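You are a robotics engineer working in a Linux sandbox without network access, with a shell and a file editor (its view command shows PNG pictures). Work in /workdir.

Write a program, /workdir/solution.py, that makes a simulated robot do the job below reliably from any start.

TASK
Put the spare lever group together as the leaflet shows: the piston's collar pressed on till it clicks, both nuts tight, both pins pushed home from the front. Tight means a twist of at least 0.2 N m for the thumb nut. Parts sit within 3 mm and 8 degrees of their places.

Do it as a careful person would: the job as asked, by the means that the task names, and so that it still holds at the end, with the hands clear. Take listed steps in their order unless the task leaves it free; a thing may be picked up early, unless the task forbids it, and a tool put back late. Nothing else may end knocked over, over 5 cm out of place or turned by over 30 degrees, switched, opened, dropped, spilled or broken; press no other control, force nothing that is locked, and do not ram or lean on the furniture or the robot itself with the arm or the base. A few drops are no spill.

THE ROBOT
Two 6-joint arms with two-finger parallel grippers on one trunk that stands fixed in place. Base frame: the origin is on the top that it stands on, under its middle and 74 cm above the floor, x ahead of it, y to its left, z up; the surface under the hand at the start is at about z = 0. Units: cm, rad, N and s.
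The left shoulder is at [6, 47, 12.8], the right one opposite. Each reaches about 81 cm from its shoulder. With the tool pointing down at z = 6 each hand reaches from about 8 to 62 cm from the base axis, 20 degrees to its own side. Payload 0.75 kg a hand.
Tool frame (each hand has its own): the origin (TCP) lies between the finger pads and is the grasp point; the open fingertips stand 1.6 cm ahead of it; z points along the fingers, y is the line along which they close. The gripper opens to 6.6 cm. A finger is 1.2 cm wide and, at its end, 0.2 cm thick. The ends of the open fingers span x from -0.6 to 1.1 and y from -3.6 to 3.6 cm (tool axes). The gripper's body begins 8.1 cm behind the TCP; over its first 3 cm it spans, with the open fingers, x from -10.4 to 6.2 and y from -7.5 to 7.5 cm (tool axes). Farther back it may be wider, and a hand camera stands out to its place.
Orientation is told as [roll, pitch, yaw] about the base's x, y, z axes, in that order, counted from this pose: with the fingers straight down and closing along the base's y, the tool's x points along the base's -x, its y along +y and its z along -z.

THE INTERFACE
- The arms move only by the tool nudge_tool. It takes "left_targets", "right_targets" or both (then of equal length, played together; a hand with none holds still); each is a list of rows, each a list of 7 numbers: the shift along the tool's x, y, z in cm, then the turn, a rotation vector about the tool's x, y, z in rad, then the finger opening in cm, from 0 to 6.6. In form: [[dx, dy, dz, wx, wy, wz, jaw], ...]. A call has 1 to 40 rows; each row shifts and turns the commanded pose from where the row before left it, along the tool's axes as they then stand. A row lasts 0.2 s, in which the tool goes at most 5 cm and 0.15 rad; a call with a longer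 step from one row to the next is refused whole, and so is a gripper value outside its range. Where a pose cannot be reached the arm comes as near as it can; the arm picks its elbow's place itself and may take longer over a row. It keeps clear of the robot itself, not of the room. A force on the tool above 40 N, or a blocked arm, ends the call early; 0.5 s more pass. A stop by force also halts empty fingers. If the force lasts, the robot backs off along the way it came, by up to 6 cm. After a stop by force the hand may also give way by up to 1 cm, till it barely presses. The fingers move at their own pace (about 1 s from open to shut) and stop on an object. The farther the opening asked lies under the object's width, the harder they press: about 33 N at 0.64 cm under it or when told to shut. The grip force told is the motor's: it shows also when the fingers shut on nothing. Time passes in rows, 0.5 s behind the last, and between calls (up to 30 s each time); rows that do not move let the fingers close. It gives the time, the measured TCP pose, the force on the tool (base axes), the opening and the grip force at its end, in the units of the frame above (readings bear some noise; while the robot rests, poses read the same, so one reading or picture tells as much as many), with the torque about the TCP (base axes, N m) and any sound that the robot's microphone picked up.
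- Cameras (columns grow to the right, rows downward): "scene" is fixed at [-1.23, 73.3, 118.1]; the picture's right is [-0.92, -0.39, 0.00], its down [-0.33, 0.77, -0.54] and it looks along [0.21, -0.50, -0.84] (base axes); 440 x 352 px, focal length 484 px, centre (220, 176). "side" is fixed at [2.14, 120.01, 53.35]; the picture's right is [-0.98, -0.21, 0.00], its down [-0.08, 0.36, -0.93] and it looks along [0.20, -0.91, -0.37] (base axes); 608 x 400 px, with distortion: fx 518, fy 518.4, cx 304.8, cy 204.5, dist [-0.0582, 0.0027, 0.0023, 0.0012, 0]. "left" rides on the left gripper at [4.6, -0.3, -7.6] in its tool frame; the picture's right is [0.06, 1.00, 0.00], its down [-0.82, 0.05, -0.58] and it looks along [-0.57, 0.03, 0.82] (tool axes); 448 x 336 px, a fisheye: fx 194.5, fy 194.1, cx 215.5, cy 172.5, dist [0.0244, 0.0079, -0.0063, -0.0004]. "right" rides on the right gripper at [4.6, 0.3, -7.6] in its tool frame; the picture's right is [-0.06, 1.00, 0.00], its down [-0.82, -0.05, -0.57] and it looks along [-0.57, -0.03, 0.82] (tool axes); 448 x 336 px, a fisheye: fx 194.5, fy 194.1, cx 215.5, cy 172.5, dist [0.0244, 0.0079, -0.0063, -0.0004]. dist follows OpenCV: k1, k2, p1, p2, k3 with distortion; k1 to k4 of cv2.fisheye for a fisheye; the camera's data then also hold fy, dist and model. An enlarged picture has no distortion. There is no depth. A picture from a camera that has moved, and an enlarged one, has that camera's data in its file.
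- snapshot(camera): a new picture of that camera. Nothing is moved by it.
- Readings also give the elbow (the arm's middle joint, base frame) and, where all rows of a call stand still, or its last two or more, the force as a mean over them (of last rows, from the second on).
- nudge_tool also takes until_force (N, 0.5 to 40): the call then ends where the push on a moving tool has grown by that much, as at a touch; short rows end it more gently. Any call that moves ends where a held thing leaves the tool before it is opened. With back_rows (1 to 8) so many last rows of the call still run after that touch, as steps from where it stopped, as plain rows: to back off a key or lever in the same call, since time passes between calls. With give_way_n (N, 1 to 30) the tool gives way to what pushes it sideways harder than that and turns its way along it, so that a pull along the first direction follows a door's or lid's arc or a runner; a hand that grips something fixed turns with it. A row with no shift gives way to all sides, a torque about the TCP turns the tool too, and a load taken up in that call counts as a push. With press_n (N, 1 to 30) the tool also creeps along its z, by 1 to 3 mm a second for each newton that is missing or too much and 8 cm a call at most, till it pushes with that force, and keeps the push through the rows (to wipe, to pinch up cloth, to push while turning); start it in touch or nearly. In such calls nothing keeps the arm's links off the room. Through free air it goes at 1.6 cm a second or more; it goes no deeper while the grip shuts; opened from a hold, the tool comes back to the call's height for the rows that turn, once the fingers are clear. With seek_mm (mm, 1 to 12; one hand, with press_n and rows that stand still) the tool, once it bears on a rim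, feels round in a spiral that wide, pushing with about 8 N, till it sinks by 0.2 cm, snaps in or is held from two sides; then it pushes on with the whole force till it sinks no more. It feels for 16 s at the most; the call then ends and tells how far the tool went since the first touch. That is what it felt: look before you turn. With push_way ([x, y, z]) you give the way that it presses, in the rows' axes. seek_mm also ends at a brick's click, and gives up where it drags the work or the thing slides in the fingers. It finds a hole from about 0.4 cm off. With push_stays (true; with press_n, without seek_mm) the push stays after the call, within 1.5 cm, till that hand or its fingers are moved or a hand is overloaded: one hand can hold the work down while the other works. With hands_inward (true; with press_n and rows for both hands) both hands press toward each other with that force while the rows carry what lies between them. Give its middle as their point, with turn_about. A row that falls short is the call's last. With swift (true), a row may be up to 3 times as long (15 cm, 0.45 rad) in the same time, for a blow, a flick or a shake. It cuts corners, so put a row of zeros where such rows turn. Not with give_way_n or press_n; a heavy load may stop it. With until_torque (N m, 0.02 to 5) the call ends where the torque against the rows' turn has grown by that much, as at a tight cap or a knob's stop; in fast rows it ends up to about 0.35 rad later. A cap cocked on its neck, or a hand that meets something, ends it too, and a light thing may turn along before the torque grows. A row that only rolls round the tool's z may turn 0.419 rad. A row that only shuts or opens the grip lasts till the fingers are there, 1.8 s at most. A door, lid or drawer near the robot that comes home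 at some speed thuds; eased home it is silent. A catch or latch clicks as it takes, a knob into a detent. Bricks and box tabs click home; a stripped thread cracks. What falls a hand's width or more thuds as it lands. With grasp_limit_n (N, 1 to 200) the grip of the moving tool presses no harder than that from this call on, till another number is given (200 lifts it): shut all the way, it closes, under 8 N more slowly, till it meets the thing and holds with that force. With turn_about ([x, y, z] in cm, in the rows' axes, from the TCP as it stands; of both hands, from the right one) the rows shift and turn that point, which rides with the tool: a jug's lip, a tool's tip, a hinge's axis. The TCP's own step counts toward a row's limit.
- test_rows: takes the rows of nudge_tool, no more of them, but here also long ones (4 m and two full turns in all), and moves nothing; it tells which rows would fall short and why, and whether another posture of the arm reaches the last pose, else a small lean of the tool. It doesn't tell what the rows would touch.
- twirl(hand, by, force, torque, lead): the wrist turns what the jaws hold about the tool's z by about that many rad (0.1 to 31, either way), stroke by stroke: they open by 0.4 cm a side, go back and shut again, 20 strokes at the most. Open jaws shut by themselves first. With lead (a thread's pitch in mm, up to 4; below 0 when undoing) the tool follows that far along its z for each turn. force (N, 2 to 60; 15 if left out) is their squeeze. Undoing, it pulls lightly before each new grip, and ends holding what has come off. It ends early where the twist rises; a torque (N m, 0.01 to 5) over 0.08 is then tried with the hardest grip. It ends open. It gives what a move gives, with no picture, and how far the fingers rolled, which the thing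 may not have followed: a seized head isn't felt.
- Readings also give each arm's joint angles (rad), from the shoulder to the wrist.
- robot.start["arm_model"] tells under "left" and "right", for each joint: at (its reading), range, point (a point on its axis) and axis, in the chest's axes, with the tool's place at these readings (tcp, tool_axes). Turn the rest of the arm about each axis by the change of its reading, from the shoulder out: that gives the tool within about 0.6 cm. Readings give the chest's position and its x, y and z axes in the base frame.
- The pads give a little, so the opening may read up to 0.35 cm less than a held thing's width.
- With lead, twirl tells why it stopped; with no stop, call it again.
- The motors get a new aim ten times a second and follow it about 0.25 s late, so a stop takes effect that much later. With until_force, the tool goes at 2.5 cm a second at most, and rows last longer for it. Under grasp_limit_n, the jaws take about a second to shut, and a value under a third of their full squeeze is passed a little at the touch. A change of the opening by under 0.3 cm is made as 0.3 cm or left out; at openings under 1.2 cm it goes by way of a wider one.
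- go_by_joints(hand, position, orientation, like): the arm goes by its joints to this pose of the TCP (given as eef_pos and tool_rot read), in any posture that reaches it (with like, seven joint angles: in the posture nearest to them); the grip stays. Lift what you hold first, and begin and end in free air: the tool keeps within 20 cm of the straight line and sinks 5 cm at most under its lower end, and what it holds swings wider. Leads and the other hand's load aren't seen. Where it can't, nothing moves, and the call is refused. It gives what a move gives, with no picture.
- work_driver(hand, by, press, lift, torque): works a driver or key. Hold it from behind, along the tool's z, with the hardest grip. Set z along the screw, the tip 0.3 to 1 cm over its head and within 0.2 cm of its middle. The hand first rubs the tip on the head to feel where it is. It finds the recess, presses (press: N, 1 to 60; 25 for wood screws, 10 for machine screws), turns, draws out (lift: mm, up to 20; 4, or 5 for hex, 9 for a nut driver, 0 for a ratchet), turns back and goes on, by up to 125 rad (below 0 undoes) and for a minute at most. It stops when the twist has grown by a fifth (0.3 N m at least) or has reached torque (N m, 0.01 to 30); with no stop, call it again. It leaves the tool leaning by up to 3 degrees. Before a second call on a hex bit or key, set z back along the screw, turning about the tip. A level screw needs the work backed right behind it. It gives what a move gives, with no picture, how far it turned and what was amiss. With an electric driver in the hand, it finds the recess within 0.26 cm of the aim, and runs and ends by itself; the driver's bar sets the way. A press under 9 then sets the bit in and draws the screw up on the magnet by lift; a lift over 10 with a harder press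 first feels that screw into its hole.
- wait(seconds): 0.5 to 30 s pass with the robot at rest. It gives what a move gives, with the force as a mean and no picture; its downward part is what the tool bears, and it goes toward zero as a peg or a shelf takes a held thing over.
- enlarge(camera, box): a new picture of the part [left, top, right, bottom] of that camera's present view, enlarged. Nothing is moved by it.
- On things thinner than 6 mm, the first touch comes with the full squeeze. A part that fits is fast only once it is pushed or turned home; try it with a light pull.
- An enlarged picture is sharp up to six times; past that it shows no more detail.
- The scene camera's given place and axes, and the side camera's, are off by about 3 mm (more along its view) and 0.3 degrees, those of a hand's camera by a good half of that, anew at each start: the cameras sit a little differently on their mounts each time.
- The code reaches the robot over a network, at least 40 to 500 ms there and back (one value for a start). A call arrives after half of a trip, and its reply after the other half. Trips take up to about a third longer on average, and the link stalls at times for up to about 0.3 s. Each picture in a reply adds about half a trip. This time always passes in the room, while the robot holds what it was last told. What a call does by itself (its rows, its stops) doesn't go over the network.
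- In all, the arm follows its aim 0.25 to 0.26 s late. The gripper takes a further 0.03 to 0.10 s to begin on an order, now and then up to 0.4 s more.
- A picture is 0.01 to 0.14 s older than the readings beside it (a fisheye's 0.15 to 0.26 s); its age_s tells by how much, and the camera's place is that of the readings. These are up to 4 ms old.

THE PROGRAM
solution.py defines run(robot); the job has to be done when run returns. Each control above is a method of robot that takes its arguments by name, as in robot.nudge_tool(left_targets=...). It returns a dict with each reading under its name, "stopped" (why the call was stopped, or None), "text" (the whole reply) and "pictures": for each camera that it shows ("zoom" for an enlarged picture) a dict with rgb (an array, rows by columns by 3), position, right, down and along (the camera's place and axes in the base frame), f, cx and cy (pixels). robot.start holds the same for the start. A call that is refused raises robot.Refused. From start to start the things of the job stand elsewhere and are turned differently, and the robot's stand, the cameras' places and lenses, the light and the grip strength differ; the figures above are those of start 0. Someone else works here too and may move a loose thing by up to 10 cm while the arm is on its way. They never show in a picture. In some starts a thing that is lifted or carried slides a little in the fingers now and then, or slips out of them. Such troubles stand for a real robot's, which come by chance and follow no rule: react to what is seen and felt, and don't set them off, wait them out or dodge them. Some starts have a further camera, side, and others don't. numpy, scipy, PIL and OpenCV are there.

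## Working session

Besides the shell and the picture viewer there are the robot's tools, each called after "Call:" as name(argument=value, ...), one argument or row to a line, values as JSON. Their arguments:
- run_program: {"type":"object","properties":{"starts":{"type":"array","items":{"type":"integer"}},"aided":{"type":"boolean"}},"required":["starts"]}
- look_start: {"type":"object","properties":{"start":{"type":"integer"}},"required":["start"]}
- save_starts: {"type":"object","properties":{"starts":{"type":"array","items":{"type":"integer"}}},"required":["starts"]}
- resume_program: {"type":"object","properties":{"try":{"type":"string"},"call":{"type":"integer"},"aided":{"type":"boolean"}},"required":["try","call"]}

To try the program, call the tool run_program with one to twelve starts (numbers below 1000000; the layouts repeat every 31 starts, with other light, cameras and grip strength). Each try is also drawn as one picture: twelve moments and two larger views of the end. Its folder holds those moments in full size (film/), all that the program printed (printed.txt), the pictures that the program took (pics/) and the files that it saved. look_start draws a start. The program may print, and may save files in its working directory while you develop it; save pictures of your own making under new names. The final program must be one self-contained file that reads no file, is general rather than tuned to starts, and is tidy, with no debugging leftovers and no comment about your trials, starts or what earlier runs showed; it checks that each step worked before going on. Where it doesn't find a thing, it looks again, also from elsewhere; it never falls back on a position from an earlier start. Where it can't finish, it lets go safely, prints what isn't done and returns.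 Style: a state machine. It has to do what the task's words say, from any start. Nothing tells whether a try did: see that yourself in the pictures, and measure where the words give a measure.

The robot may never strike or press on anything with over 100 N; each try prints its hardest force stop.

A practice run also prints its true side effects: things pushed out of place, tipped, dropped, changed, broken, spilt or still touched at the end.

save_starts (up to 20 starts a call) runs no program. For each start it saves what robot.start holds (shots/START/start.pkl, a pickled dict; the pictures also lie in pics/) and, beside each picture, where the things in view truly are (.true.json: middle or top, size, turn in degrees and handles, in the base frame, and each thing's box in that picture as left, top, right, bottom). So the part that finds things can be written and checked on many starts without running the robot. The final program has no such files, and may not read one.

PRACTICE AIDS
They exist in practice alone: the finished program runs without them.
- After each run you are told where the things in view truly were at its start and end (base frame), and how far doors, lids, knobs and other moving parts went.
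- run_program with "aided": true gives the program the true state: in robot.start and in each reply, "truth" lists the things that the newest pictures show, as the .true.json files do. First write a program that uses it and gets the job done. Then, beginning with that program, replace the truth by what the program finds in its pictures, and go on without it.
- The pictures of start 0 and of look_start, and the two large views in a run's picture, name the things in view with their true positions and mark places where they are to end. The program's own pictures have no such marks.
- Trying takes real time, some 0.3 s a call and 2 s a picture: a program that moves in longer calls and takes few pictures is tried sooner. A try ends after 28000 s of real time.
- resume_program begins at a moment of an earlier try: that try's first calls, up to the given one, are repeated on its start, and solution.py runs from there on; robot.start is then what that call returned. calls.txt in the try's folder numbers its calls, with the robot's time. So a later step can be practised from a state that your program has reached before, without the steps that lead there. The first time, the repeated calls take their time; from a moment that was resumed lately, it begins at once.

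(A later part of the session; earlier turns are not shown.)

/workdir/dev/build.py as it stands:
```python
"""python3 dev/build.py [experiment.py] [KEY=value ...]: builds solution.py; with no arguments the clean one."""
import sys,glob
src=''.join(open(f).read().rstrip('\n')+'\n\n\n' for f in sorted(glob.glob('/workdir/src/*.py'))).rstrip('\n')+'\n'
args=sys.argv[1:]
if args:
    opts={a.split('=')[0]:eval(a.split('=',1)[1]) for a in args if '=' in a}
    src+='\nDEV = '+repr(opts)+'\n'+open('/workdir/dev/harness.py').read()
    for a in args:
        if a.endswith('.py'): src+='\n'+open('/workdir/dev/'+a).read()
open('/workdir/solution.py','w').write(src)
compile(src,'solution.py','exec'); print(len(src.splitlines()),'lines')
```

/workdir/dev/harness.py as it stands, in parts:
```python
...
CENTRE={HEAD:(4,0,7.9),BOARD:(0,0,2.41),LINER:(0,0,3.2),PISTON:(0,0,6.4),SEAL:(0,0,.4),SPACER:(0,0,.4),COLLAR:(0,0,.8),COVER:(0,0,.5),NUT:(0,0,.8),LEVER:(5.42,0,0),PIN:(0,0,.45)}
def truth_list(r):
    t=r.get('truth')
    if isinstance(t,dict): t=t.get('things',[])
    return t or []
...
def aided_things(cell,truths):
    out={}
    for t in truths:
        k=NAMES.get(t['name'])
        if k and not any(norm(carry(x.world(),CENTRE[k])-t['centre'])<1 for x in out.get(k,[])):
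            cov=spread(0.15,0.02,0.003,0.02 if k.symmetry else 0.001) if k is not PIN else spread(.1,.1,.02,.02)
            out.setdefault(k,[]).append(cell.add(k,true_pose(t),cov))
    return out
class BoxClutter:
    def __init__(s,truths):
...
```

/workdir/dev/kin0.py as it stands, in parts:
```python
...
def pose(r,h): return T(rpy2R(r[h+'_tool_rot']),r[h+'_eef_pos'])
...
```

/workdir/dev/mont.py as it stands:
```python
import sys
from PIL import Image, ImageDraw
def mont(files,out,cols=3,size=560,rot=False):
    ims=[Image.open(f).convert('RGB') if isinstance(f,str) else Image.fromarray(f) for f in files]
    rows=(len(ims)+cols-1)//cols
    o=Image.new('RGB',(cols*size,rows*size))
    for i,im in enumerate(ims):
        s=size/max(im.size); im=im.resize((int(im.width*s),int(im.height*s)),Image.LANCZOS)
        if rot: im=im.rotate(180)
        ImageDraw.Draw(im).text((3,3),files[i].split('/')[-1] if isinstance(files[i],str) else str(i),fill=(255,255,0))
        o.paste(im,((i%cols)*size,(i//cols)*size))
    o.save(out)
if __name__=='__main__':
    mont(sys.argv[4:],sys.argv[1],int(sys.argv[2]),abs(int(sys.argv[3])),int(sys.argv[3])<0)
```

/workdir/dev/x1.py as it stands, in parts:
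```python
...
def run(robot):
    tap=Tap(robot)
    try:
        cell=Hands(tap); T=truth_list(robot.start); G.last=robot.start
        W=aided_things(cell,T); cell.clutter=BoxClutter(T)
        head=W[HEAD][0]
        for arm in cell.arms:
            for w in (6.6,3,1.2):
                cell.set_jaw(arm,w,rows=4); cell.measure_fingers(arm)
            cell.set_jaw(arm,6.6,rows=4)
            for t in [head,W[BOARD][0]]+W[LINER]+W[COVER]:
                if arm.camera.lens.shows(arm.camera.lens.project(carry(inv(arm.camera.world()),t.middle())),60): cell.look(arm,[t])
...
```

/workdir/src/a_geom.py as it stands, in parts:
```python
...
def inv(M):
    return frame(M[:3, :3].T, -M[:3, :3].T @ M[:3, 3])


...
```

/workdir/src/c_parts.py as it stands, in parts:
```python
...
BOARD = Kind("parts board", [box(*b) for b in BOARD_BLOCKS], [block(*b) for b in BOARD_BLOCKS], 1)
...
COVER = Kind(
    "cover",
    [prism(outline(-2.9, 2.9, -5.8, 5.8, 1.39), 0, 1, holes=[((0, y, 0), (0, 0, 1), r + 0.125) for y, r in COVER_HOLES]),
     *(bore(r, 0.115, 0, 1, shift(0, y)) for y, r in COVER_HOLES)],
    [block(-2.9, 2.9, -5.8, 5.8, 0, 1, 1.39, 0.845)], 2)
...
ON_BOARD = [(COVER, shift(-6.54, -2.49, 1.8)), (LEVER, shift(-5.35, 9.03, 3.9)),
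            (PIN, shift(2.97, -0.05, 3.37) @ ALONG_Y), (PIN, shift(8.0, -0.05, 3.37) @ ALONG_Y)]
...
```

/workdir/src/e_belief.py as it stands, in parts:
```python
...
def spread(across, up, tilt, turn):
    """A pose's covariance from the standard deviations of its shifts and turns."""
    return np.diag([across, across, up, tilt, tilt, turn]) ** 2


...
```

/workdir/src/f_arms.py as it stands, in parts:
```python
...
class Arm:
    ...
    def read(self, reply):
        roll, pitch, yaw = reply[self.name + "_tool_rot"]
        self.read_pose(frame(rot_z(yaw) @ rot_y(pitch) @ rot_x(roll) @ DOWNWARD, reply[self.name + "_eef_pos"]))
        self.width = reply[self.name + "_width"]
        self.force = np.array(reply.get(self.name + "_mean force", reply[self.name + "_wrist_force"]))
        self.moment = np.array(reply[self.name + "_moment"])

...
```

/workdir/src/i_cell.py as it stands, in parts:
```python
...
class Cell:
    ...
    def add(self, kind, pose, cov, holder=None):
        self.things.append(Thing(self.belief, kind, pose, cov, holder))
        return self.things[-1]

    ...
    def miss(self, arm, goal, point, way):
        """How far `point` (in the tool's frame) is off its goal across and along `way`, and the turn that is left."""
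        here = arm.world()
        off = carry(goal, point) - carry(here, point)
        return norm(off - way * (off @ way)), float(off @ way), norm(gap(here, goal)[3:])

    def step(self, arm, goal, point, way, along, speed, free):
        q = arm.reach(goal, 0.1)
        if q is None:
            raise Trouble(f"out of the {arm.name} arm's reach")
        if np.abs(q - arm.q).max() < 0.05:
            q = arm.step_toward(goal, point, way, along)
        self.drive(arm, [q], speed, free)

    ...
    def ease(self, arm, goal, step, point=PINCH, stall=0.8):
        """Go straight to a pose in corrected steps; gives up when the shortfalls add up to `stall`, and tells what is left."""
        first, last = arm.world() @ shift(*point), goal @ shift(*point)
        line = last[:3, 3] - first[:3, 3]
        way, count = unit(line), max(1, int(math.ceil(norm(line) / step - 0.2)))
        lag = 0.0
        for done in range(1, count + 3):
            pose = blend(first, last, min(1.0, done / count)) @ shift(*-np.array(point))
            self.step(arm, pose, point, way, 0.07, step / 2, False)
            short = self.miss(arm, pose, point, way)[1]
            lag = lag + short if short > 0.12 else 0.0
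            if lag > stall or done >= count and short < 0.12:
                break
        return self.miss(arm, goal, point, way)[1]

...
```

Call:
run_program(
  starts=[0,9],
  aided=true,
)

```text
start 0: the program ran to its end; ended at 62 s after 50 calls; force stops 0; side effects: lg liner is still touched; picture: runs/011_start0/film.png
truly, at the start (base frame, cm): spare group head middle [27.0, 6.0, 7.9], turned 89.0 degrees; cylinder liner middle [47.2, 15.1, 3.2], turned 58.0 degrees; piston middle [42.8, 34.7, 6.4], turned -104.0 degrees; piston seal middle [23.0, 31.2, 0.4], turned -112.0 degrees; piston seal middle [28.5, 39.6, 0.4], turned -136.0 degrees; spacer ring middle [39.2, 6.1, 0.4], turned 13.0 degrees; cylinder cover middle [29.2, -18.7, 2.3], turned -63.0 degrees; hand lever middle [42.4, -19.5, 3.9], turned -63.0 degrees; cross pin middle [36.0, -26.0, 3.4], turned -63.0 degrees; cross pin middle [38.2, -30.4, 3.4], turned -63.0 degrees; piston collar middle [34.5, 25.3, 0.8], turned -52.0 degrees; thumb nut middle [26.9, -29.9, 1.6], turned -63.0 degrees; thumb nut middle [31.8, -35.2, 1.6], turned 98.0 degrees; parts board middle [34.3, -23.4, 2.4], turned -63.0 degrees; lever group leaflet middle [64.3, 2.2, 13.3], turned -91.0 degrees; mill crank middle [41.6, 49.2, 16.3], turned -90.0 degrees
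truly, at the end (base frame, cm): spare group head middle [27.0, 6.0, 7.9], turned 89.0 degrees; cylinder liner middle [27.0, 2.0, 7.9], turned 58.0 degrees; piston middle [42.8, 34.7, 6.4], turned -104.0 degrees; piston seal middle [23.0, 31.2, 0.4], turned -112.0 degrees; piston seal middle [28.5, 39.6, 0.4], turned -136.0 degrees; spacer ring middle [39.2, 6.1, 0.4], turned 13.0 degrees; cylinder cover middle [29.2, -18.7, 2.3], turned -63.0 degrees; hand lever middle [42.4, -19.5, 3.9], turned -63.0 degrees; cross pin middle [36.0, -26.0, 3.4], turned -63.0 degrees; cross pin middle [38.2, -30.4, 3.4], turned -63.0 degrees; piston collar middle [34.5, 25.3, 0.8], turned -52.0 degrees; thumb nut middle [26.9, -29.9, 1.6], turned -63.0 degrees; thumb nut middle [31.8, -35.2, 1.6], turned 98.0 degrees; parts board middle [34.3, -23.4, 2.4], turned -63.0 degrees; lever group leaflet middle [64.3, 2.2, 13.3], turned -91.0 degrees
Traceback (most recent call last):
  File "solution.py", line 1659, in run
    turn=cell.bring(move.arm,move.place,guides)
  File "solution.py", line 1564, in g
    try: r=f(self,*a,**k)
           ~^^^^^^^^^^^^^
  File "solution.py", line 1498, in bring
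    raise Trouble(f"the {kind.name} stops short")
<run_path>.Trouble: the liner stops short

calls 50 t 62.2 real 38 cpu 4

start 9: the program ran to its end; ended at 8 s after 7 calls; force stops 0; side effects: none; picture: runs/011_start9/film.png
truly, at the start (base frame, cm): spare group head middle [32.7, -6.7, 7.9], turned -84.0 degrees; cylinder liner middle [19.4, 9.4, 3.2], turned 123.0 degrees; piston middle [39.7, 23.3, 6.4], turned -118.0 degrees; piston seal middle [19.2, -1.9, 0.4], turned -154.0 degrees; piston seal middle [10.3, 25.7, 0.4], turned -172.0 degrees; spacer ring middle [48.1, -1.4, 0.4], turned 65.0 degrees; cylinder cover middle [30.1, -25.4, 2.3], turned -89.0 degrees; hand lever middle [41.7, -31.7, 3.9], turned -89.0 degrees; cross pin middle [33.2, -34.8, 3.4], turned -89.0 degrees; cross pin middle [33.3, -39.8, 3.4], turned -89.0 degrees; piston collar middle [37.6, 8.9, 0.8], turned -92.0 degrees; thumb nut middle [23.3, -34.5, 1.6], turned -89.0 degrees; thumb nut middle [23.4, -40.5, 1.6], turned -89.0 degrees; crank nut middle [41.6, 43.4, 16.3], turned -90.0 degrees; mill crank middle [41.6, 39.2, 16.3], turned -90.0 degrees; mill hopper middle [41.6, 43.4, 11.5], turned -90.0 degrees
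truly, at the end (base frame, cm): spare group head middle [32.7, -6.7, 7.9], turned -84.0 degrees; cylinder liner middle [19.4, 9.4, 3.2], turned 123.0 degrees; piston middle [39.7, 23.3, 6.4], turned -118.0 degrees; piston seal middle [19.2, -1.9, 0.4], turned -154.0 degrees; piston seal middle [10.3, 25.7, 0.4], turned -172.0 degrees; spacer ring middle [48.1, -1.4, 0.4], turned 65.0 degrees; cylinder cover middle [30.1, -25.4, 2.3], turned -89.0 degrees; hand lever middle [41.7, -31.7, 3.9], turned -89.0 degrees; cross pin middle [33.2, -34.8, 3.4], turned -89.0 degrees; cross pin middle [33.3, -39.8, 3.4], turned -89.0 degrees; piston collar middle [37.6, 8.9, 0.8], turned -92.0 degrees; thumb nut middle [23.3, -34.5, 1.6], turned -89.0 degrees; thumb nut middle [23.4, -40.5, 1.6], turned -89.0 degrees; crank nut middle [41.6, 43.4, 16.3], turned -90.0 degrees; mill crank middle [41.6, 39.2, 16.3], turned -90.0 degrees; mill hopper middle [41.6, 43.4, 11.5], turned -90.0 degrees
Traceback (most recent call last):
  File "solution.py", line 1649, in run
    for t in [head,W[BOARD][0]]+W[LINER]+W[COVER]:
                   ~^^^^^^^
KeyError: <<run_path>.Kind object at 0x7f6322577d90>

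calls 7 t 7.5 real 4 cpu 1
```

```bash
cd /workdir/runs/011_start0; cut -c1-200 log.txt | grep -v '^ *[0-9] ' | head -70; python3 ../../dev/mont.py /tmp/m1.png 2 700 $(ls film/*.png | tail -2)
```

```text
  10    9.4    fingers right score 0.98 mount [ 0.09  0.06 -0.12  0.02 -0.   -0.01] sd [0.04 0.05 0.04]
  11   11.5  . nudge r 4  pos [ 32.28 -26.54  29.34] F [-0.4  0.6  0.5] M [-0.06 -0.01 -0.04] w 3.0 0.1 
  12   11.5    fingers right score 0.96 mount [ 0.1   0.06 -0.14  0.03 -0.01 -0.01] sd [0.04 0.04 0.04]
  13   13.3  . nudge r 4  pos [ 32.26 -26.52  29.35] F [-0.4  0.4 -0.5] M [-0.07 -0.02  0.  ] w 1.2 0.1 
  14   13.3    fingers right score 0.89 mount [ 0.11  0.07 -0.15  0.06 -0.04  0.02] sd [0.04 0.04 0.04]
  15   15.6  . nudge r 4  pos [ 32.28 -26.54  29.36] F [-0.1 -1.6 -2.2] M [ 0.13 -0.07  0.03] w 6.55 0.0 
  16   15.6    see parts board OK score 0.69 n 396 chi 9.0 off [ 1.1  -1.12 -0.91] [ 2.8 -1.2  6.2] sd 2.16 err [ 0.   -0.02  0.  ] tilt 0.0/0 yaw -64.1/-63.0 cpu 0.4
  17   15.6    see liner NONE
  17   15.6  right [ 1.77  0.15 -0.08 -3.7  -0.49 -3.62]
  17   15.6  PLAN liner left cost 0.10 grip 0.07 direct True cpu 0.2
  17   15.6  take(liner,_)
  17   15.6   park(right)
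  17   15.6    travel(right,_)
  18   20.6     . nudge r 17  pos [ 21.56 -46.39  32.13] F [4.1 1.  4.6] M [-0.1  -0.19 -0.09] w 6.55 0.1 
  19   21.4   . nudge l 1  pos [34.83  6.9  24.21] F [-0.2  0.1  0.3] M [ 0.05  0.07 -0.02] w 6.57 0.1 
  19   21.4   travel(left,_)
  20   24.8    . nudge l 14  pos [45.71 15.86 16.96] F [11.  -8.   2.4] M [0.14 0.21 0.01] w 6.57 0.1 
  21   26.1    . nudge l 3  pos [47.17 14.83 14.15] F [-3.1  3.4  1.2] M [ 0.11  0.2  -0.03] w 6.57 0.1 
  22   26.1     see liner OK score 0.71 n 595 chi 1.4 off [ 0.19 -0.03 -0.09] [-0.  -0.1  0. ] sd 0.26 err [0.04 0.08 0.  ] tilt 0.0/0 yaw 58.0/58.0 cpu 0.2
  23   28.8   . nudge l 9  pos [47.62 14.92  8.86] F [ 1.4 -0.4  2.9] M [0.18 0.18 0.02] w 6.57 0.1 
  23   28.8     settled across 0.17 along 0.00 turn 0.6 band [0.15 1.03 0.45 0.15 0.3  0.15]
  24   28.8     see liner OK score 0.68 n 631 chi 0.5 off [-0.04 -0.04 -0.  ] [ 0.  -0.1 -0.1] sd 0.12 err [0.   0.09 0.  ] tilt 0.0/0 yaw 58.0/58.0 cpu 0.2
  25   30.2   . nudge l 2  pos [47.2  15.07  8.67] F [-2.8  1.9  1.6] M [-0.09 -0.22  0.02] w 6.57 0.1 
  26   31.2   . nudge l 2  pos [47.33 14.92  8.67] F [-2.7  1.8  2. ] M [0.18 0.15 0.03] w 6.57 0.1 
  26   31.2     settled across 0.11 along -0.17 turn 0.4 band [0.14 1.03 0.45 0.15 0.21 0.15]
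  26   31.2   ease(left,_,0.90)
  27   32.3    . nudge l 2  pos [47.46 14.86  7.88] F [ 1.2 -2.1  3.1] M [ 0.15  0.15 -0.01] w 6.57 0.0 
  28   33.3    . nudge l 2  pos [47.4  14.98  6.65] F [-2.6  1.7  2.3] M [-0.11 -0.03  0.01] w 6.57 0.1 
  28   33.3    -> -0.24
  29   34.3   . nudge l 2  pos [47.55 14.92  6.86] F [-8.3  6.2 -0.8] M [-0.06 -0.2   0.01] w 6.57 0.0 
  29   34.3     settled across 0.11 along -0.03 turn 0.6 band [0.14 1.03 0.4  0.15 0.19 0.15]
  30   35.8   . nudge l 1 {'grasp_limit_n': 200} pos [47.58 14.9   6.87] F [-5.7  3.9  0.4] M [ 0.   -0.03 -0.02] w 5.81 32.3 
  31   37.3   . nudge l 4  pos [47.57 14.9   9.74] F [ 1.1  0.1 -4.9] M [-0.18 -0.13  0.  ] w 5.81 32.7 
  32   37.3     see liner OK score 0.60 n 631 chi 0.1 off [0.02 0.02 0.01] [-0.1 -0.  -0. ] sd 0.14 err [-0.03  0.08 -0.02] tilt 0.4/0 yaw 58.1/58.0 cpu 0.2
  32   37.3  bring(left,_,_)
  32   37.3   park(right)
  32   37.3   travel(left,_)
  33   40.1    . nudge l 9  pos [42.39 18.6  23.26] F [ 8.2 -6.1  0.5] M [-0.04 -0.25  0.05] w 5.81 32.6 
  34   44.2    . nudge l 17  pos [26.96  1.75 23.63] F [-4.3 11.2 -5.7] M [-0.21 -0.04 -0.06] w 5.81 32.9 
  35   44.2     see liner OK score 0.63 n 549 chi 0.1 off [0.01 0.   0.01] [-0.  0.  0.] sd 0.07 err [0.08 0.24 0.11] tilt 0.7/1 yaw 58.3/58.0 cpu 0.3
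  35   44.2     see group head OK score 0.84 n 349 chi 8.6 off [ 0.11  0.11 -0.25] [-0.1 -0.4  0.4] sd 0.25 err [0.02 0.1  0.01] tilt 0.0/0 yaw 88.7/89.0 cpu 0.3
  36   48.1   . nudge l 13  pos [27.09  1.8  16.6 ] F [  6.1 -11.9   1.5] M [ 0.22  0.04 -0.03] w 5.81 32.8 
  36   48.1     settled across 0.17 along -0.17 turn 0.9 band [0.14 1.03 0.4  0.15 0.19 0.15]
  37   48.1     see liner OK score 0.62 n 509 chi 0.1 off [ 0.   -0.01 -0.01] [0.1 0.  0. ] sd 0.07 err [-0.01  0.2  -0.07] tilt 0.9/1 yaw 59.0/59.0 cpu 0.3
  37   48.1     see group head OK score 0.73 n 343 chi 1.1 off [-0.01 -0.04 -0.02] [ 0.1 -0.2  0.1] sd 0.08 err [0.04 0.1  0.01] tilt 0.1/0 yaw 88.6/89.0 cpu 0.1
  38   49.7   . nudge l 2  pos [27.14  1.65 16.61] F [  5.7 -11.7   1.3] M [0.21 0.04 0.06] w 5.81 32.8 
  39   50.7   . nudge l 2  pos [27.25  1.72 16.63] F [ 3.7 -9.1 -0.3] M [-0.01  0.06  0.02] w 5.81 33.3 
  40   51.7   . nudge l 2  pos [27.17  1.87 16.39] F [  5.6 -12.2   1.6] M [0.16 0.15 0.  ] w 5.81 33.0 
  41   53.0   . nudge l 2  pos [27.16  1.85 16.61] F [ 3.1 -6.8 -1.6] M [ 0.16  0.02 -0.01] w 5.81 32.7 
  41   53.0     settled across 0.06 along 0.03 turn 0.3 band [0.14 1.03 0.4  0.13 0.19 0.07]
  41   53.0   ease(left,_,0.35,_)
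  42   54.0    . nudge l 2  pos [27.18  1.8  16.43] F [  5.7 -12.4   2.1] M [0.21 0.07 0.03] w 5.81 33.5 
  43   55.0    . nudge l 2  pos [27.16  1.85 16.  ] F [  5.6 -11.1   1.2] M [0.22 0.07 0.02] w 5.81 33.1 
  44   56.1    . nudge l 2  pos [27.09  1.83 15.75] F [  4.7 -10.7   1. ] M [0.19 0.14 0.03] w 5.81 32.7 
  45   57.1    . nudge l 2  pos [27.11  1.84 15.39] F [  5.2 -11.1   1.3] M [0.19 0.18 0.04] w 5.81 32.5 
  45   57.1    -> -0.20
  45   57.1   ease(left,_,0.80,_)
  46   58.1    . nudge l 2  pos [27.09  1.85 14.71] F [  4.9 -11.9   0.1] M [0.12 0.23 0.03] w 5.81 33.0 
  47   59.1    . nudge l 2  pos [27.03  1.87 13.69] F [ 2.3 -9.4 -1.5] M [-0.02  0.08  0.05] w 5.81 33.0 
  48   60.1    . nudge l 2  pos [27.05  1.88 13.19] F [  3.5 -12.5   0.8] M [ 0.09  0.2  -0.02] w 5.81 33.4 
  49   61.1    . nudge l 2  pos [27.05  1.85 12.36] F [  3.  -12.4   0.8] M [0.08 0.21 0.01] w 5.81 33.0 
  50   62.2    . nudge l 2  pos [27.05  1.82 11.65] F [ 0.2 -3.2  3.5] M [0.1  0.19 0.01] w 5.81 33.0 
  50   62.2    -> 0.34
  50   62.2  Traceback (most recent call last):
  File "solution.py", line 1659, in run
    turn=cell.bring(move.arm,move.place,guides)
  File "solution.py", line 1564, in g
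    try: r=f(self,*a,**k)
           ~^^^^^^^^^^^^^
  File "solution.py", line 1498, in bring
```

View /workdir/runs/011_start0/film.png

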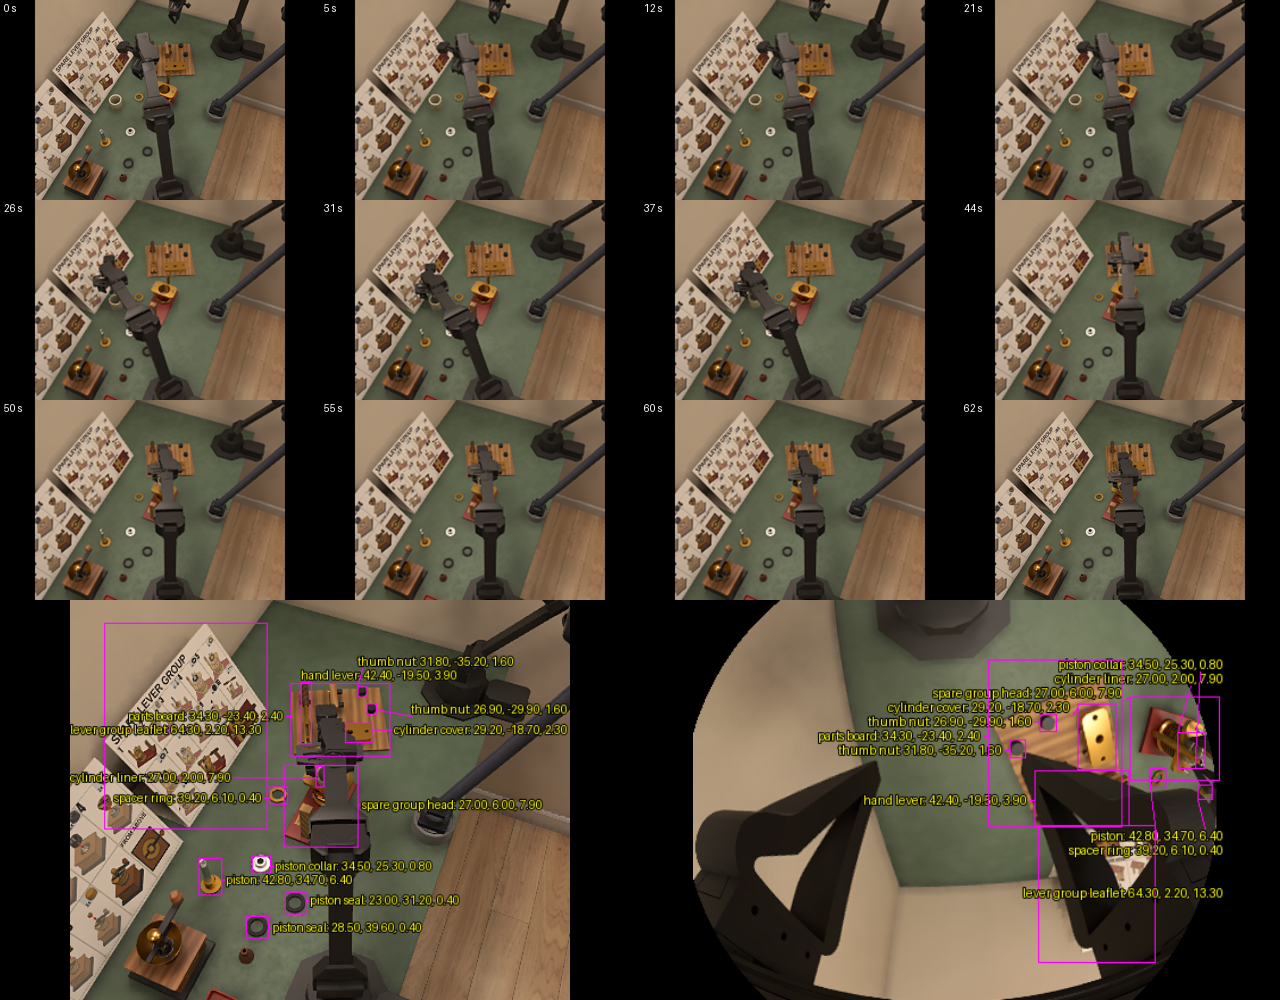

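```bash
cd /workdir; python3 - <<'E'
p='src/i_cell.py'; s=open(p).read()
s=s.replace('''            self.step(arm, pose, point, way, 0.07, step / 2, False)
            short = self.miss(arm, pose, point, way)[1]
            lag = lag + short if short > 0.12 else 0.0
''','''            wanted = self.miss(arm, pose, point, way)[1]
            self.step(arm, pose, point, way, 0.07, step / 2, False)
            short = self.miss(arm, pose, point, way)[1]
            lag = lag + short if short > max(0.12, 0.6 * wanted) else 0.0
''')
open(p,'w').write(s)
p='dev/harness.py'; s=open(p).read()
s=s.replace("    return out\nclass BoxClutter","    if BOARD not in out: out[BOARD]=[cell.add(BOARD,out[COVER][0].pose@inv(ON_BOARD[0][1]),spread(.2,.02,.003,.02))]\n    return out\nclass BoxClutter")
s=s.replace("def truth_list(r):","def all_truths(robot):\n    import glob,json\n    T=truth_list(robot.start); c=[t['centre'] for t in T if t['name']=='spare group head']\n    for i in range(31):\n        S=list({(t['name'],tuple(t['centre'])):t for f in glob.glob(f'/workdir/shots/{i}/pics/*.true.json') for t in json.load(open(f))['things']}.values())\n        if c and any(t['centre']==c[0] for t in S): return S\n    return T\ndef truth_list(r):")
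open(p,'w').write(s)
p='dev/x1.py'; s=open(p).read()
s=s.replace("T=truth_list(robot.start)","T=all_truths(robot)")
open(p,'w').write(s)
E
python3 dev/build.py x1.py steps=6
```

```text
1677 lines
```

Call:
run_program(
  starts=[0,9],
  aided=true,
)

```text
start 0: the program ran to its end; ended at 136 s after 104 calls; force stops 0; side effects: lg seal0 is still touched; picture: runs/012_start0/film.png
truly, at the start (base frame, cm): spare group head middle [27.0, 6.0, 7.9], turned 89.0 degrees; cylinder liner middle [47.2, 15.1, 3.2], turned 58.0 degrees; piston middle [42.8, 34.7, 6.4], turned -104.0 degrees; piston seal middle [23.0, 31.2, 0.4], turned -112.0 degrees; piston seal middle [28.5, 39.6, 0.4], turned -136.0 degrees; spacer ring middle [39.2, 6.1, 0.4], turned 13.0 degrees; cylinder cover middle [29.2, -18.7, 2.3], turned -63.0 degrees; hand lever middle [42.4, -19.5, 3.9], turned -63.0 degrees; cross pin middle [36.0, -26.0, 3.4], turned -63.0 degrees; cross pin middle [38.2, -30.4, 3.4], turned -63.0 degrees; piston collar middle [34.5, 25.3, 0.8], turned -52.0 degrees; thumb nut middle [26.9, -29.9, 1.6], turned -63.0 degrees; thumb nut middle [31.8, -35.2, 1.6], turned 98.0 degrees; parts board middle [34.3, -23.4, 2.4], turned -63.0 degrees; lever group leaflet middle [64.3, 2.2, 13.3], turned -91.0 degrees; mill crank middle [41.6, 49.2, 16.3], turned -90.0 degrees
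truly, at the end (base frame, cm): spare group head middle [27.0, 6.0, 7.9], turned 89.0 degrees; cylinder liner middle [27.0, 2.0, 6.4], turned 60.0 degrees; piston middle [27.1, 1.9, 9.4], turned -91.0 degrees; piston seal middle [22.8, 31.5, 2.9], turned -113.0 degrees; piston seal middle [28.5, 39.6, 0.4], turned -136.0 degrees; spacer ring middle [39.2, 6.1, 0.4], turned 13.0 degrees; cylinder cover middle [29.2, -18.7, 2.3], turned -63.0 degrees; hand lever middle [42.4, -19.5, 3.9], turned -63.0 degrees; cross pin middle [36.0, -26.0, 3.4], turned -63.0 degrees; cross pin middle [38.2, -30.4, 3.4], turned -63.0 degrees; piston collar middle [34.5, 25.3, 0.8], turned -52.0 degrees; thumb nut middle [26.9, -29.9, 1.6], turned -63.0 degrees; thumb nut middle [31.8, -35.2, 1.6], turned 98.0 degrees; worn cone burr middle [27.6, 46.4, 2.0], turned -90.0 degrees; mill crank middle [41.6, 49.2, 16.3], turned -90.0 degrees; coffee mill middle [41.6, 53.4, 8.2], turned -90.0 degrees
Traceback (most recent call last):
  File "solution.py", line 1666, in run
    cell.take(thing,move)
    ~~~~~~~~~^^^^^^^^^^^^
  File "solution.py", line 1572, in g
    try: r=f(self,*a,**k)
           ~^^^^^^^^^^^^^
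  File "solution.py", line 1452, in take
    self.look_at_load(arm)
    ~~~~~~~~~~~~~~~~~^^^^^
  File "solution.py", line 1408, in look_at_load
    raise Trouble(f"the {arm.held.kind.name} is not seen in the hand")
<run_path>.Trouble: the seal is not seen in the hand

calls 104 t 135.8 real 95 cpu 8

start 9: the program ran to its end; ended at 94 s after 69 calls; force stops 0; side effects: lg piston is still touched; picture: runs/012_start9/film.png
truly, at the start (base frame, cm): spare group head middle [32.7, -6.7, 7.9], turned -84.0 degrees; cylinder liner middle [19.4, 9.4, 3.2], turned 123.0 degrees; piston middle [39.7, 23.3, 6.4], turned -118.0 degrees; piston seal middle [19.2, -1.9, 0.4], turned -154.0 degrees; piston seal middle [10.3, 25.7, 0.4], turned -172.0 degrees; spacer ring middle [48.1, -1.4, 0.4], turned 65.0 degrees; cylinder cover middle [30.1, -25.4, 2.3], turned -89.0 degrees; hand lever middle [41.7, -31.7, 3.9], turned -89.0 degrees; cross pin middle [33.2, -34.8, 3.4], turned -89.0 degrees; cross pin middle [33.3, -39.8, 3.4], turned -89.0 degrees; piston collar middle [37.6, 8.9, 0.8], turned -92.0 degrees; thumb nut middle [23.3, -34.5, 1.6], turned -89.0 degrees; thumb nut middle [23.4, -40.5, 1.6], turned -89.0 degrees; crank nut middle [41.6, 43.4, 16.3], turned -90.0 degrees; mill crank middle [41.6, 39.2, 16.3], turned -90.0 degrees; mill hopper middle [41.6, 43.4, 11.5], turned -90.0 degrees
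truly, at the end (base frame, cm): spare group head middle [32.7, -6.7, 7.9], turned -84.0 degrees; cylinder liner middle [32.3, -2.7, 6.4], turned 101.0 degrees; piston middle [39.7, 23.3, 6.4], turned -117.0 degrees; piston seal middle [19.2, -1.9, 0.4], turned -154.0 degrees; piston seal middle [10.3, 25.7, 0.4], turned -172.0 degrees; spacer ring middle [48.1, -1.4, 0.4], turned 65.0 degrees; cylinder cover middle [30.1, -25.4, 2.3], turned -89.0 degrees; hand lever middle [41.7, -31.7, 3.9], turned -89.0 degrees; cross pin middle [33.2, -34.8, 3.4], turned -89.0 degrees; cross pin middle [33.3, -39.8, 3.4], turned -89.0 degrees; piston collar middle [37.6, 8.9, 0.8], turned -92.0 degrees; thumb nut middle [23.3, -34.5, 1.6], turned -89.0 degrees; thumb nut middle [23.4, -40.5, 1.6], turned -89.0 degrees; mill crank middle [41.6, 39.2, 16.3], turned -90.0 degrees; mill hopper middle [41.6, 43.4, 11.5], turned -90.0 degrees; crank nut middle [41.6, 43.4, 16.3], turned -90.0 degrees
Traceback (most recent call last):
  File "solution.py", line 1666, in run
    cell.take(thing,move)
    ~~~~~~~~~^^^^^^^^^^^^
  File "solution.py", line 1572, in g
    try: r=f(self,*a,**k)
           ~^^^^^^^^^^^^^
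  File "solution.py", line 1443, in take
    raise Trouble(f"the grip on the {kind.name} is {arm.width:.2f} cm wide")
<run_path>.Trouble: the grip on the piston is 1.52 cm wide

calls 69 t 93.9 real 52 cpu 5
```

```bash
cd /workdir/runs/012_start0; cut -c1-170 log.txt | sed -n '/CHECKPOINT 0/,$p' | head -90; cut -c1-170 ../012_start9/log.txt | tail -32 | head -22; python3 ../../dev/mont.py /tmp/m1.png 4 448 $(ls v*.jpg | tail -10) $(ls ../012_start9/v*.jpg | tail -2)
```

```text
  52   64.0  CHECKPOINT 0 52
  52   64.0  PLAN piston left cost 0.07 grip 0.00 direct True cpu 0.0
  52   64.0  take(piston,_)
  52   64.0   park(right)
  53   65.8   . nudge l 1  pos [27.23  2.23 14.58] F [-0.5 -0.6 -4.4] M [-0.12 -0.18  0.03] w 2.24 0.1 
  53   65.8   travel(left,_)
  54   66.8    . nudge l 2  pos [26.71  3.32 17.24] F [ 0.6 -1.  -3.7] M [-0.15 -0.15  0.  ] w 2.24 0.1 
  55   72.5    . nudge l 25  pos [42.53 34.52 19.99] F [ 9.2 -3.3  1.8] M [0.08 0.01 0.02] w 2.24 0.1 
  56   72.5     see piston OK score 0.79 n 722 chi 3.8 off [ 0.06 -0.23 -0.04] [-0.   0.3 -0.7] sd 0.24 err [ 0.13  0.11 -0.01] tilt 0.1/0 yaw -103.5/-104.0 cpu 0.3
  57   75.0   . nudge l 7  pos [42.71 34.44 15.24] F [ 0.8 -0.7  4.5] M [-0.02  0.19  0.05] w 2.24 0.1 
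  57   75.0     settled across 0.09 along -0.07 turn 0.4 band [0.08 1.04 0.34 0.12 0.26 0.17]
  58   75.0     see piston OK score 0.74 n 666 chi 0.7 off [ 0.   -0.02  0.03] [-0.1 -0.1  0.1] sd 0.12 err [ 0.15  0.11 -0.01] tilt 0.1/0 yaw -103.6/-104.0 cpu 0.2
  59   76.4   . nudge l 2  pos [42.71 34.41 15.13] F [1.  0.1 4. ] M [ 0.01  0.24 -0.02] w 2.24 0.1 
  59   76.4     settled across 0.08 along -0.15 turn 0.2 band [0.08 0.63 0.34 0.12 0.26 0.17]
  59   76.4   ease(left,_,0.90)
  60   77.4    . nudge l 2  pos [42.66 34.37 14.4 ] F [0.7 0.2 3.2] M [-0.02  0.23 -0.02] w 2.24 0.1 
  61   78.4    . nudge l 2  pos [42.74 34.36 13.78] F [ 0.7 -0.3  3.3] M [ 0.02  0.25 -0.02] w 2.24 0.1 
  62   79.4    . nudge l 2  pos [42.69 34.42 12.87] F [-1.6  1.4  1.8] M [0.   0.1  0.05] w 2.24 0.1 
  62   79.4    -> -0.10
  62   79.4     settled across 0.10 along -0.10 turn 0.5 band [0.08 0.63 0.34 0.12 0.26 0.17]
  63   80.7   . nudge l 1 {'grasp_limit_n': 200} pos [42.73 34.44 12.78] F [0.8 0.6 6.3] M [0.1  0.09 0.01] w 0.8 32.7 
  64   82.0   . nudge l 4  pos [42.61 34.47 15.65] F [ 2.1  1.  -7.7] M [-0.06 -0.22  0.  ] w 0.8 32.9 
  65   82.0     see piston OK score 0.76 n 564 chi 1.0 off [-0.05  0.01  0.08] [-0.   0.   0.2] sd 0.14 err [0.2  0.05 0.  ] tilt 1.1/1 yaw -104.1/-104.0 cpu 0.3
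  65   82.0  bring(left,_,_)
  65   82.0   park(right)
  65   82.0   travel(left,_)
  66   85.0    . nudge l 9  pos [32.65 37.82 28.3 ] F [ 5.7 -1.6 -2.5] M [-0.02 -0.24  0.04] w 0.8 33.2 
  67   90.8    . nudge l 26  pos [26.35  2.49 28.91] F [ -5.8  14.8 -12.1] M [-0.2  -0.06 -0.03] w 0.8 32.8 
  68   90.8     see piston OK score 0.77 n 465 chi 0.0 off [-0.01 -0.   -0.  ] [ 0.  0. -0.] sd 0.08 err [0.11 0.08 0.12] tilt 3.9/4 yaw -91.7/-92.0 cpu 0.3
  68   90.8     see group head OK score 0.82 n 301 chi 2.7 off [ 0.15  0.14 -0.03] [-0.2  0.1 -0. ] sd 0.15 err [0.02 0.03 0.03] tilt 0.1/0 yaw 88.7/89.0 cpu 0.1
  69   94.2   . nudge l 11  pos [26.84  1.61 22.35] F [  5.9 -12.4   2.5] M [0.26 0.03 0.02] w 0.8 33.1 
  70   95.2   . nudge l 2  pos [27.04  1.88 22.51] F [  8.9 -18.3   2.8] M [0.21 0.04 0.06] w 0.8 32.5 
  70   95.2     settled across 0.06 along -0.49 turn 0.6 band [0.15 0.76 0.29 0.19 0.17 0.09]
  71   95.2     see piston OK score 0.79 n 441 chi 0.1 off [-0.   -0.01 -0.01] [ 0.1 -0.   0. ] sd 0.07 err [-0.02  0.07  0.04] tilt 0.6/1 yaw -91.6/-92.0 cpu 0.3
  71   95.2     see group head OK score 0.81 n 391 chi 1.0 off [ 0.03  0.04 -0.01] [-0.1  0.  -0. ] sd 0.07 err [0.01 0.04 0.03] tilt 0.1/0 yaw 88.7/89.0 cpu 0.1
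  72   96.8   . nudge l 2  pos [26.88  1.89 22.79] F [  8.4 -17.6   2.8] M [ 0.2   0.06 -0.01] w 0.8 32.7 
  73   97.9   . nudge l 2  pos [27.13  2.02 22.81] F [ 1.8 -5.7 -4.7] M [-0.03  0.11 -0.05] w 0.8 32.9 
  74   98.9   . nudge l 2  pos [26.99  1.84 23.09] F [  6.8 -15.1   1.2] M [0.22 0.   0.06] w 0.8 33.0 
  75   99.9   . nudge l 2  pos [26.99  1.99 22.77] F [  7.  -15.9   2.5] M [0.07 0.13 0.01] w 0.8 32.9 
  76  100.9   . nudge l 2  pos [27.02  1.96 22.86] F [-1.   2.7 -9. ] M [-0.24 -0.03  0.03] w 0.8 32.7 
  76  100.9     settled across 0.03 along 0.03 turn 0.2 band [0.09 0.76 0.14 0.08 0.17 0.1 ]
  76  100.9   ease(left,_,0.35,_)
  77  101.9    . nudge l 2  pos [27.03  1.91 22.35] F [  7.1 -16.8   2.8] M [0.19 0.16 0.01] w 0.8 32.7 
  78  102.9    . nudge l 2  pos [27.02  1.94 22.27] F [  7.5 -16.5   3.7] M [0.2  0.14 0.02] w 0.8 32.9 
  79  104.0    . nudge l 2  pos [27.01  1.86 21.84] F [  7.  -15.6   2.1] M [0.18 0.22 0.  ] w 0.8 33.5 
  79  104.0    -> 0.01
  79  104.0   ease(left,_,0.80,_)
  80  105.0    . nudge l 2  pos [27.02  1.82 21.38] F [  4.7 -13.7   3. ] M [ 0.19  0.28 -0.02] w 0.8 33.0 
  81  106.0    . nudge l 2  pos [27.06  1.78 19.74] F [  8.  -15.7   1.2] M [ 0.21  0.05 -0.03] w 0.8 33.2 
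  82  107.0    . nudge l 2  pos [27.02  1.88 19.33] F [  7.2 -15.9   0.8] M [0.21 0.06 0.  ] w 0.8 32.7 
  83  108.0    . nudge l 2  pos [27.01  1.9  18.6 ] F [  6.5 -14.7   0.2] M [ 0.13  0.26 -0.04] w 0.8 32.8 
  84  109.0    . nudge l 2  pos [27.02  1.85 17.74] F [  6.2 -14.7   0. ] M [0.23 0.27 0.05] w 0.8 33.0 
  85  110.0    . nudge l 2  pos [27.02  1.83 16.9 ] F [  6.5 -14.6  -0.8] M [ 0.13  0.24 -0.01] w 0.8 33.0 
  86  111.1    . nudge l 2  pos [27.    1.83 16.28] F [  5.9 -12.7   0.3] M [0.25 0.27 0.01] w 0.8 33.1 
  87  112.1    . nudge l 2  pos [27.01  1.84 16.06] F [  4.5 -12.7  -0.5] M [0.22 0.3  0.02] w 0.8 33.1 
  87  112.1    -> -0.03
  87  112.1  let_go(left,_,_,_)
  88  113.5   . nudge l 3 {'grasp_limit_n': 200} pos [27.1   1.86 16.41] F [  4.5 -11.8   2.7] M [ 0.14  0.14 -0.03] w 1.6 0.0 
  88  113.5   withdraw(left,_,_)
  89  115.1    . nudge l 5  pos [27.11  2.1  22.3 ] F [-6.9 12.2 -6.1] M [-0.2  -0.09  0.01] w 1.6 0.0 
  90  115.1    see group head OK score 0.80 n 503 chi 0.5 off [-0.01  0.01  0.04] [-0. -0. -0.] sd 0.09 err [0.01 0.04 0.03] tilt 0.1/0 yaw 88.7/89.0 cpu 0.2
  90  115.1    see piston OK score 0.77 n 309 chi 2.7 off [ 0.1   0.05 -0.05] [-0.1  0.1 -0.2] sd 0.25 err [-0.13  0.14  0.09] tilt 0.2/0 yaw -91.1/-91.0 cpu 0.1
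  90  115.1  CHECKPOINT 1 90
  90  115.1  PLAN seal left cost 0.66 grip 0.00 direct True cpu 0.3
  90  115.1  take(seal,_)
  90  115.1   park(right)
  91  118.2   . nudge l 1  pos [27.13  2.09 22.29] F [ 3.3 -6.1  3. ] M [ 0.22  0.07 -0.01] w 6.16 0.0 
  91  118.2   travel(left,_)
  92  123.2    . nudge l 22  pos [16.11 37.24 17.17] F [ 3.9 -3.4  4.4] M [ 0.1   0.26 -0.01] w 6.16 0.2 
  93  125.9    . nudge l 10  pos [22.99 30.97  7.29] F [-4.1  4.7 -0.2] M [ 0.13  0.22 -0.01] w 6.16 0.0 
  94  125.9     see seal OK score 0.75 n 900 chi 4.7 off [ 0.01 -0.22  0.05] [-0.1  0.1  0. ] sd 0.22 err [ 0.02 -0.04 -0.01] tilt 0.0/0 yaw -112.0/-112.0 cpu 0.2
  95  128.3   . nudge l 7  pos [23.33 30.75  3.35] F [ 0.7 -1.3  5. ] M [0.22 0.14 0.  ] w 6.16 0.0 
  95  128.3     settled across 0.26 along 0.19 turn 0.4 band [0.08 0.76 0.14 0.05 0.17 0.1 ]
  96  128.3     see seal OK score 0.65 n 900 chi 0.8 off [-0.04 -0.01  0.01] [-0.4 -0.  -0. ] sd 0.11 err [-0.   -0.07 -0.01] tilt 0.0/0 yaw -112.0/-112.0 cpu 0.2
  97  129.7   . nudge l 2  pos [23.27 30.86  3.19] F [-0.1 -0.3  3.7] M [-0.07 -0.04  0.02] w 6.16 0.1 
  98  130.7   . nudge l 2  pos [23.2  30.93  3.12] F [ 1.1 -0.1  2.4] M [-0.19 -0.16  0.05] w 6.16 0.0 
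  98  130.7     settled across 0.06 along -0.03 turn 0.2 band [0.1  0.76 0.14 0.06 0.17 0.1 ]
  98  130.7   ease(left,_,0.90)
  99  131.7    . nudge l 2  pos [22.93 31.06  2.48] F [-0.5  2.   3.4] M [0.13 0.16 0.  ] w 6.16 0.0 
 100  132.7    . nudge l 2  pos [23.17 30.98  1.91] F [ 0.  -0.5  4. ] M [ 0.18  0.17 -0.04] w 6.16 0.1 
 100  132.7    -> 0.00
 100  132.7     settled across 0.05 along 0.00 turn 0.3 band [0.1  0.76 0.14 0.06 0.17 0.1 ]
 101  134.6   . nudge l 1 {'grasp_limit_n': 5.0} pos [23.08 31.07  1.74] F [ 0.1 -0.9  2.5] M [ 0.11  0.1  -0.03] w 4.45 3.4 
 102  135.8   . nudge l 3  pos [22.86 31.26  4.24] F [ 0.7 -0.1 -6.6] M [-0.13 -0.16  0.02] w 4.43 3.1 
 103  135.8     see seal REJECTED score 0.41 n 900 chi 15.9 off [-0.02 -0.06  0.47] [-5.2 -0.2 -0.7] sd 0.14 err [ 0.11 -0.05 -0.02] tilt 0.2/0 yaw -111.9/-113.0 cpu 0.3
 104  135.8     see seal REJECTED score 0.42 n 896 chi 1.7 off [-0.02 -0.06  0.47] [-5.3 -0.7  0.1] sd 0.42 err [ 0.12 -0.06 -0.01] tilt 0.2/0 yaw -111.9/-113.0 cpu 0.3
 104  135.8  Traceback (most recent call last):
  File "solution.py", line 1666, in run
    cell.take(thing,move)
    ~~~~~~~~~^^^^^^^^^^^^
  55   69.1     . nudge r 2  pos [31.37 -3.29 17.29] F [-0.3 -0.6 -4.6] M [ 0.19 -0.03 -0.04] w 6.59 0.0 
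  56   77.0     . nudge r 36  pos [ 22.08 -47.32  32.09] F [4.9 0.8 4.9] M [-0.01 -0.19 -0.01] w 6.59 0.0 
  57   78.3   . nudge l 1  pos [21.46 47.03 31.98] F [1.8 0.5 0.5] M [-0.01  0.1   0.01] w 2.22 0.2 
  57   78.3   travel(left,_)
  58   84.2    . nudge l 26  pos [39.8  23.23 19.03] F [-8.3  4.8 -2.5] M [ 0.19  0.21 -0.04] w 2.22 0.1 
  59   84.2     see piston OK score 0.74 n 521 chi 1.2 off [ 0.43 -0.15 -0.1 ] [ 1.1  1.2 -0.1] sd 1.60 err [-0.03 -0.03 -0.  ] tilt 0.0/0 yaw -117.5/-118.0 cpu 0.3
  60   85.6   . nudge l 2  pos [39.84 23.08 15.03] F [ 8.8 -4.8  2. ] M [ 0.16  0.18 -0.06] w 2.22 0.0 
  60   85.6     settled across 0.05 along -0.03 turn 0.7 band [0.15 0.8  0.44 0.12 0.3  0.15]
  61   85.6     see piston OK score 0.75 n 498 chi 14.9 off [-0.08 -0.15  0.15] [-0.1  0.   0. ] sd 0.12 err [-0.08 -0.03 -0.  ] tilt 0.0/0 yaw -117.4/-118.0 cpu 0.1
  62   87.0   . nudge l 2  pos [39.83 23.22 15.02] F [ 6.5 -5.4  0.1] M [-0.04 -0.06  0.01] w 2.22 0.2 
  63   88.0   . nudge l 2  pos [39.75 23.1  15.04] F [ 8.1 -4.4  1.7] M [ 0.12  0.14 -0.08] w 2.22 0.1 
  63   88.0     settled across 0.03 along 0.15 turn 0.8 band [0.11 0.8  0.44 0.11 0.3  0.04]
  63   88.0   ease(left,_,0.90)
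  64   89.0    . nudge l 2  pos [39.66 23.15 14.43] F [ 8.6 -4.5  2.3] M [ 0.17  0.21 -0.01] w 2.22 0.1 
  65   90.0    . nudge l 2  pos [39.63 23.14 13.45] F [ 7.8 -4.5  1.7] M [ 0.17  0.2  -0.07] w 2.22 0.0 
  66   91.0    . nudge l 2  pos [39.71 23.18 12.57] F [ 0.8 -0.9  3. ] M [-0.01  0.15  0.03] w 2.22 0.0 
  66   91.0    -> -0.15
  67   91.9   . nudge l 2  pos [39.71 23.19 12.54] F [-1.4  1.1  1.4] M [-0.03  0.05  0.  ] w 2.22 0.0 
  68   92.9   . nudge l 2  pos [39.66 23.11 12.39] F [-2.1  1.5 -0.2] M [-0.01 -0.14  0.04] w 2.22 0.1 
  68   92.9     settled across 0.09 along -0.33 turn 0.7 band [0.11 0.8  0.44 0.11 0.3  0.04]
  69   93.9   . nudge l 1 {'grasp_limit_n': 200} pos [39.69 23.12 12.39] F [ 3.  -1.4  4.3] M [ 0.21  0.3  -0.1 ] w 1.52 28.3 
  69   93.9  Traceback (most recent call last):
```

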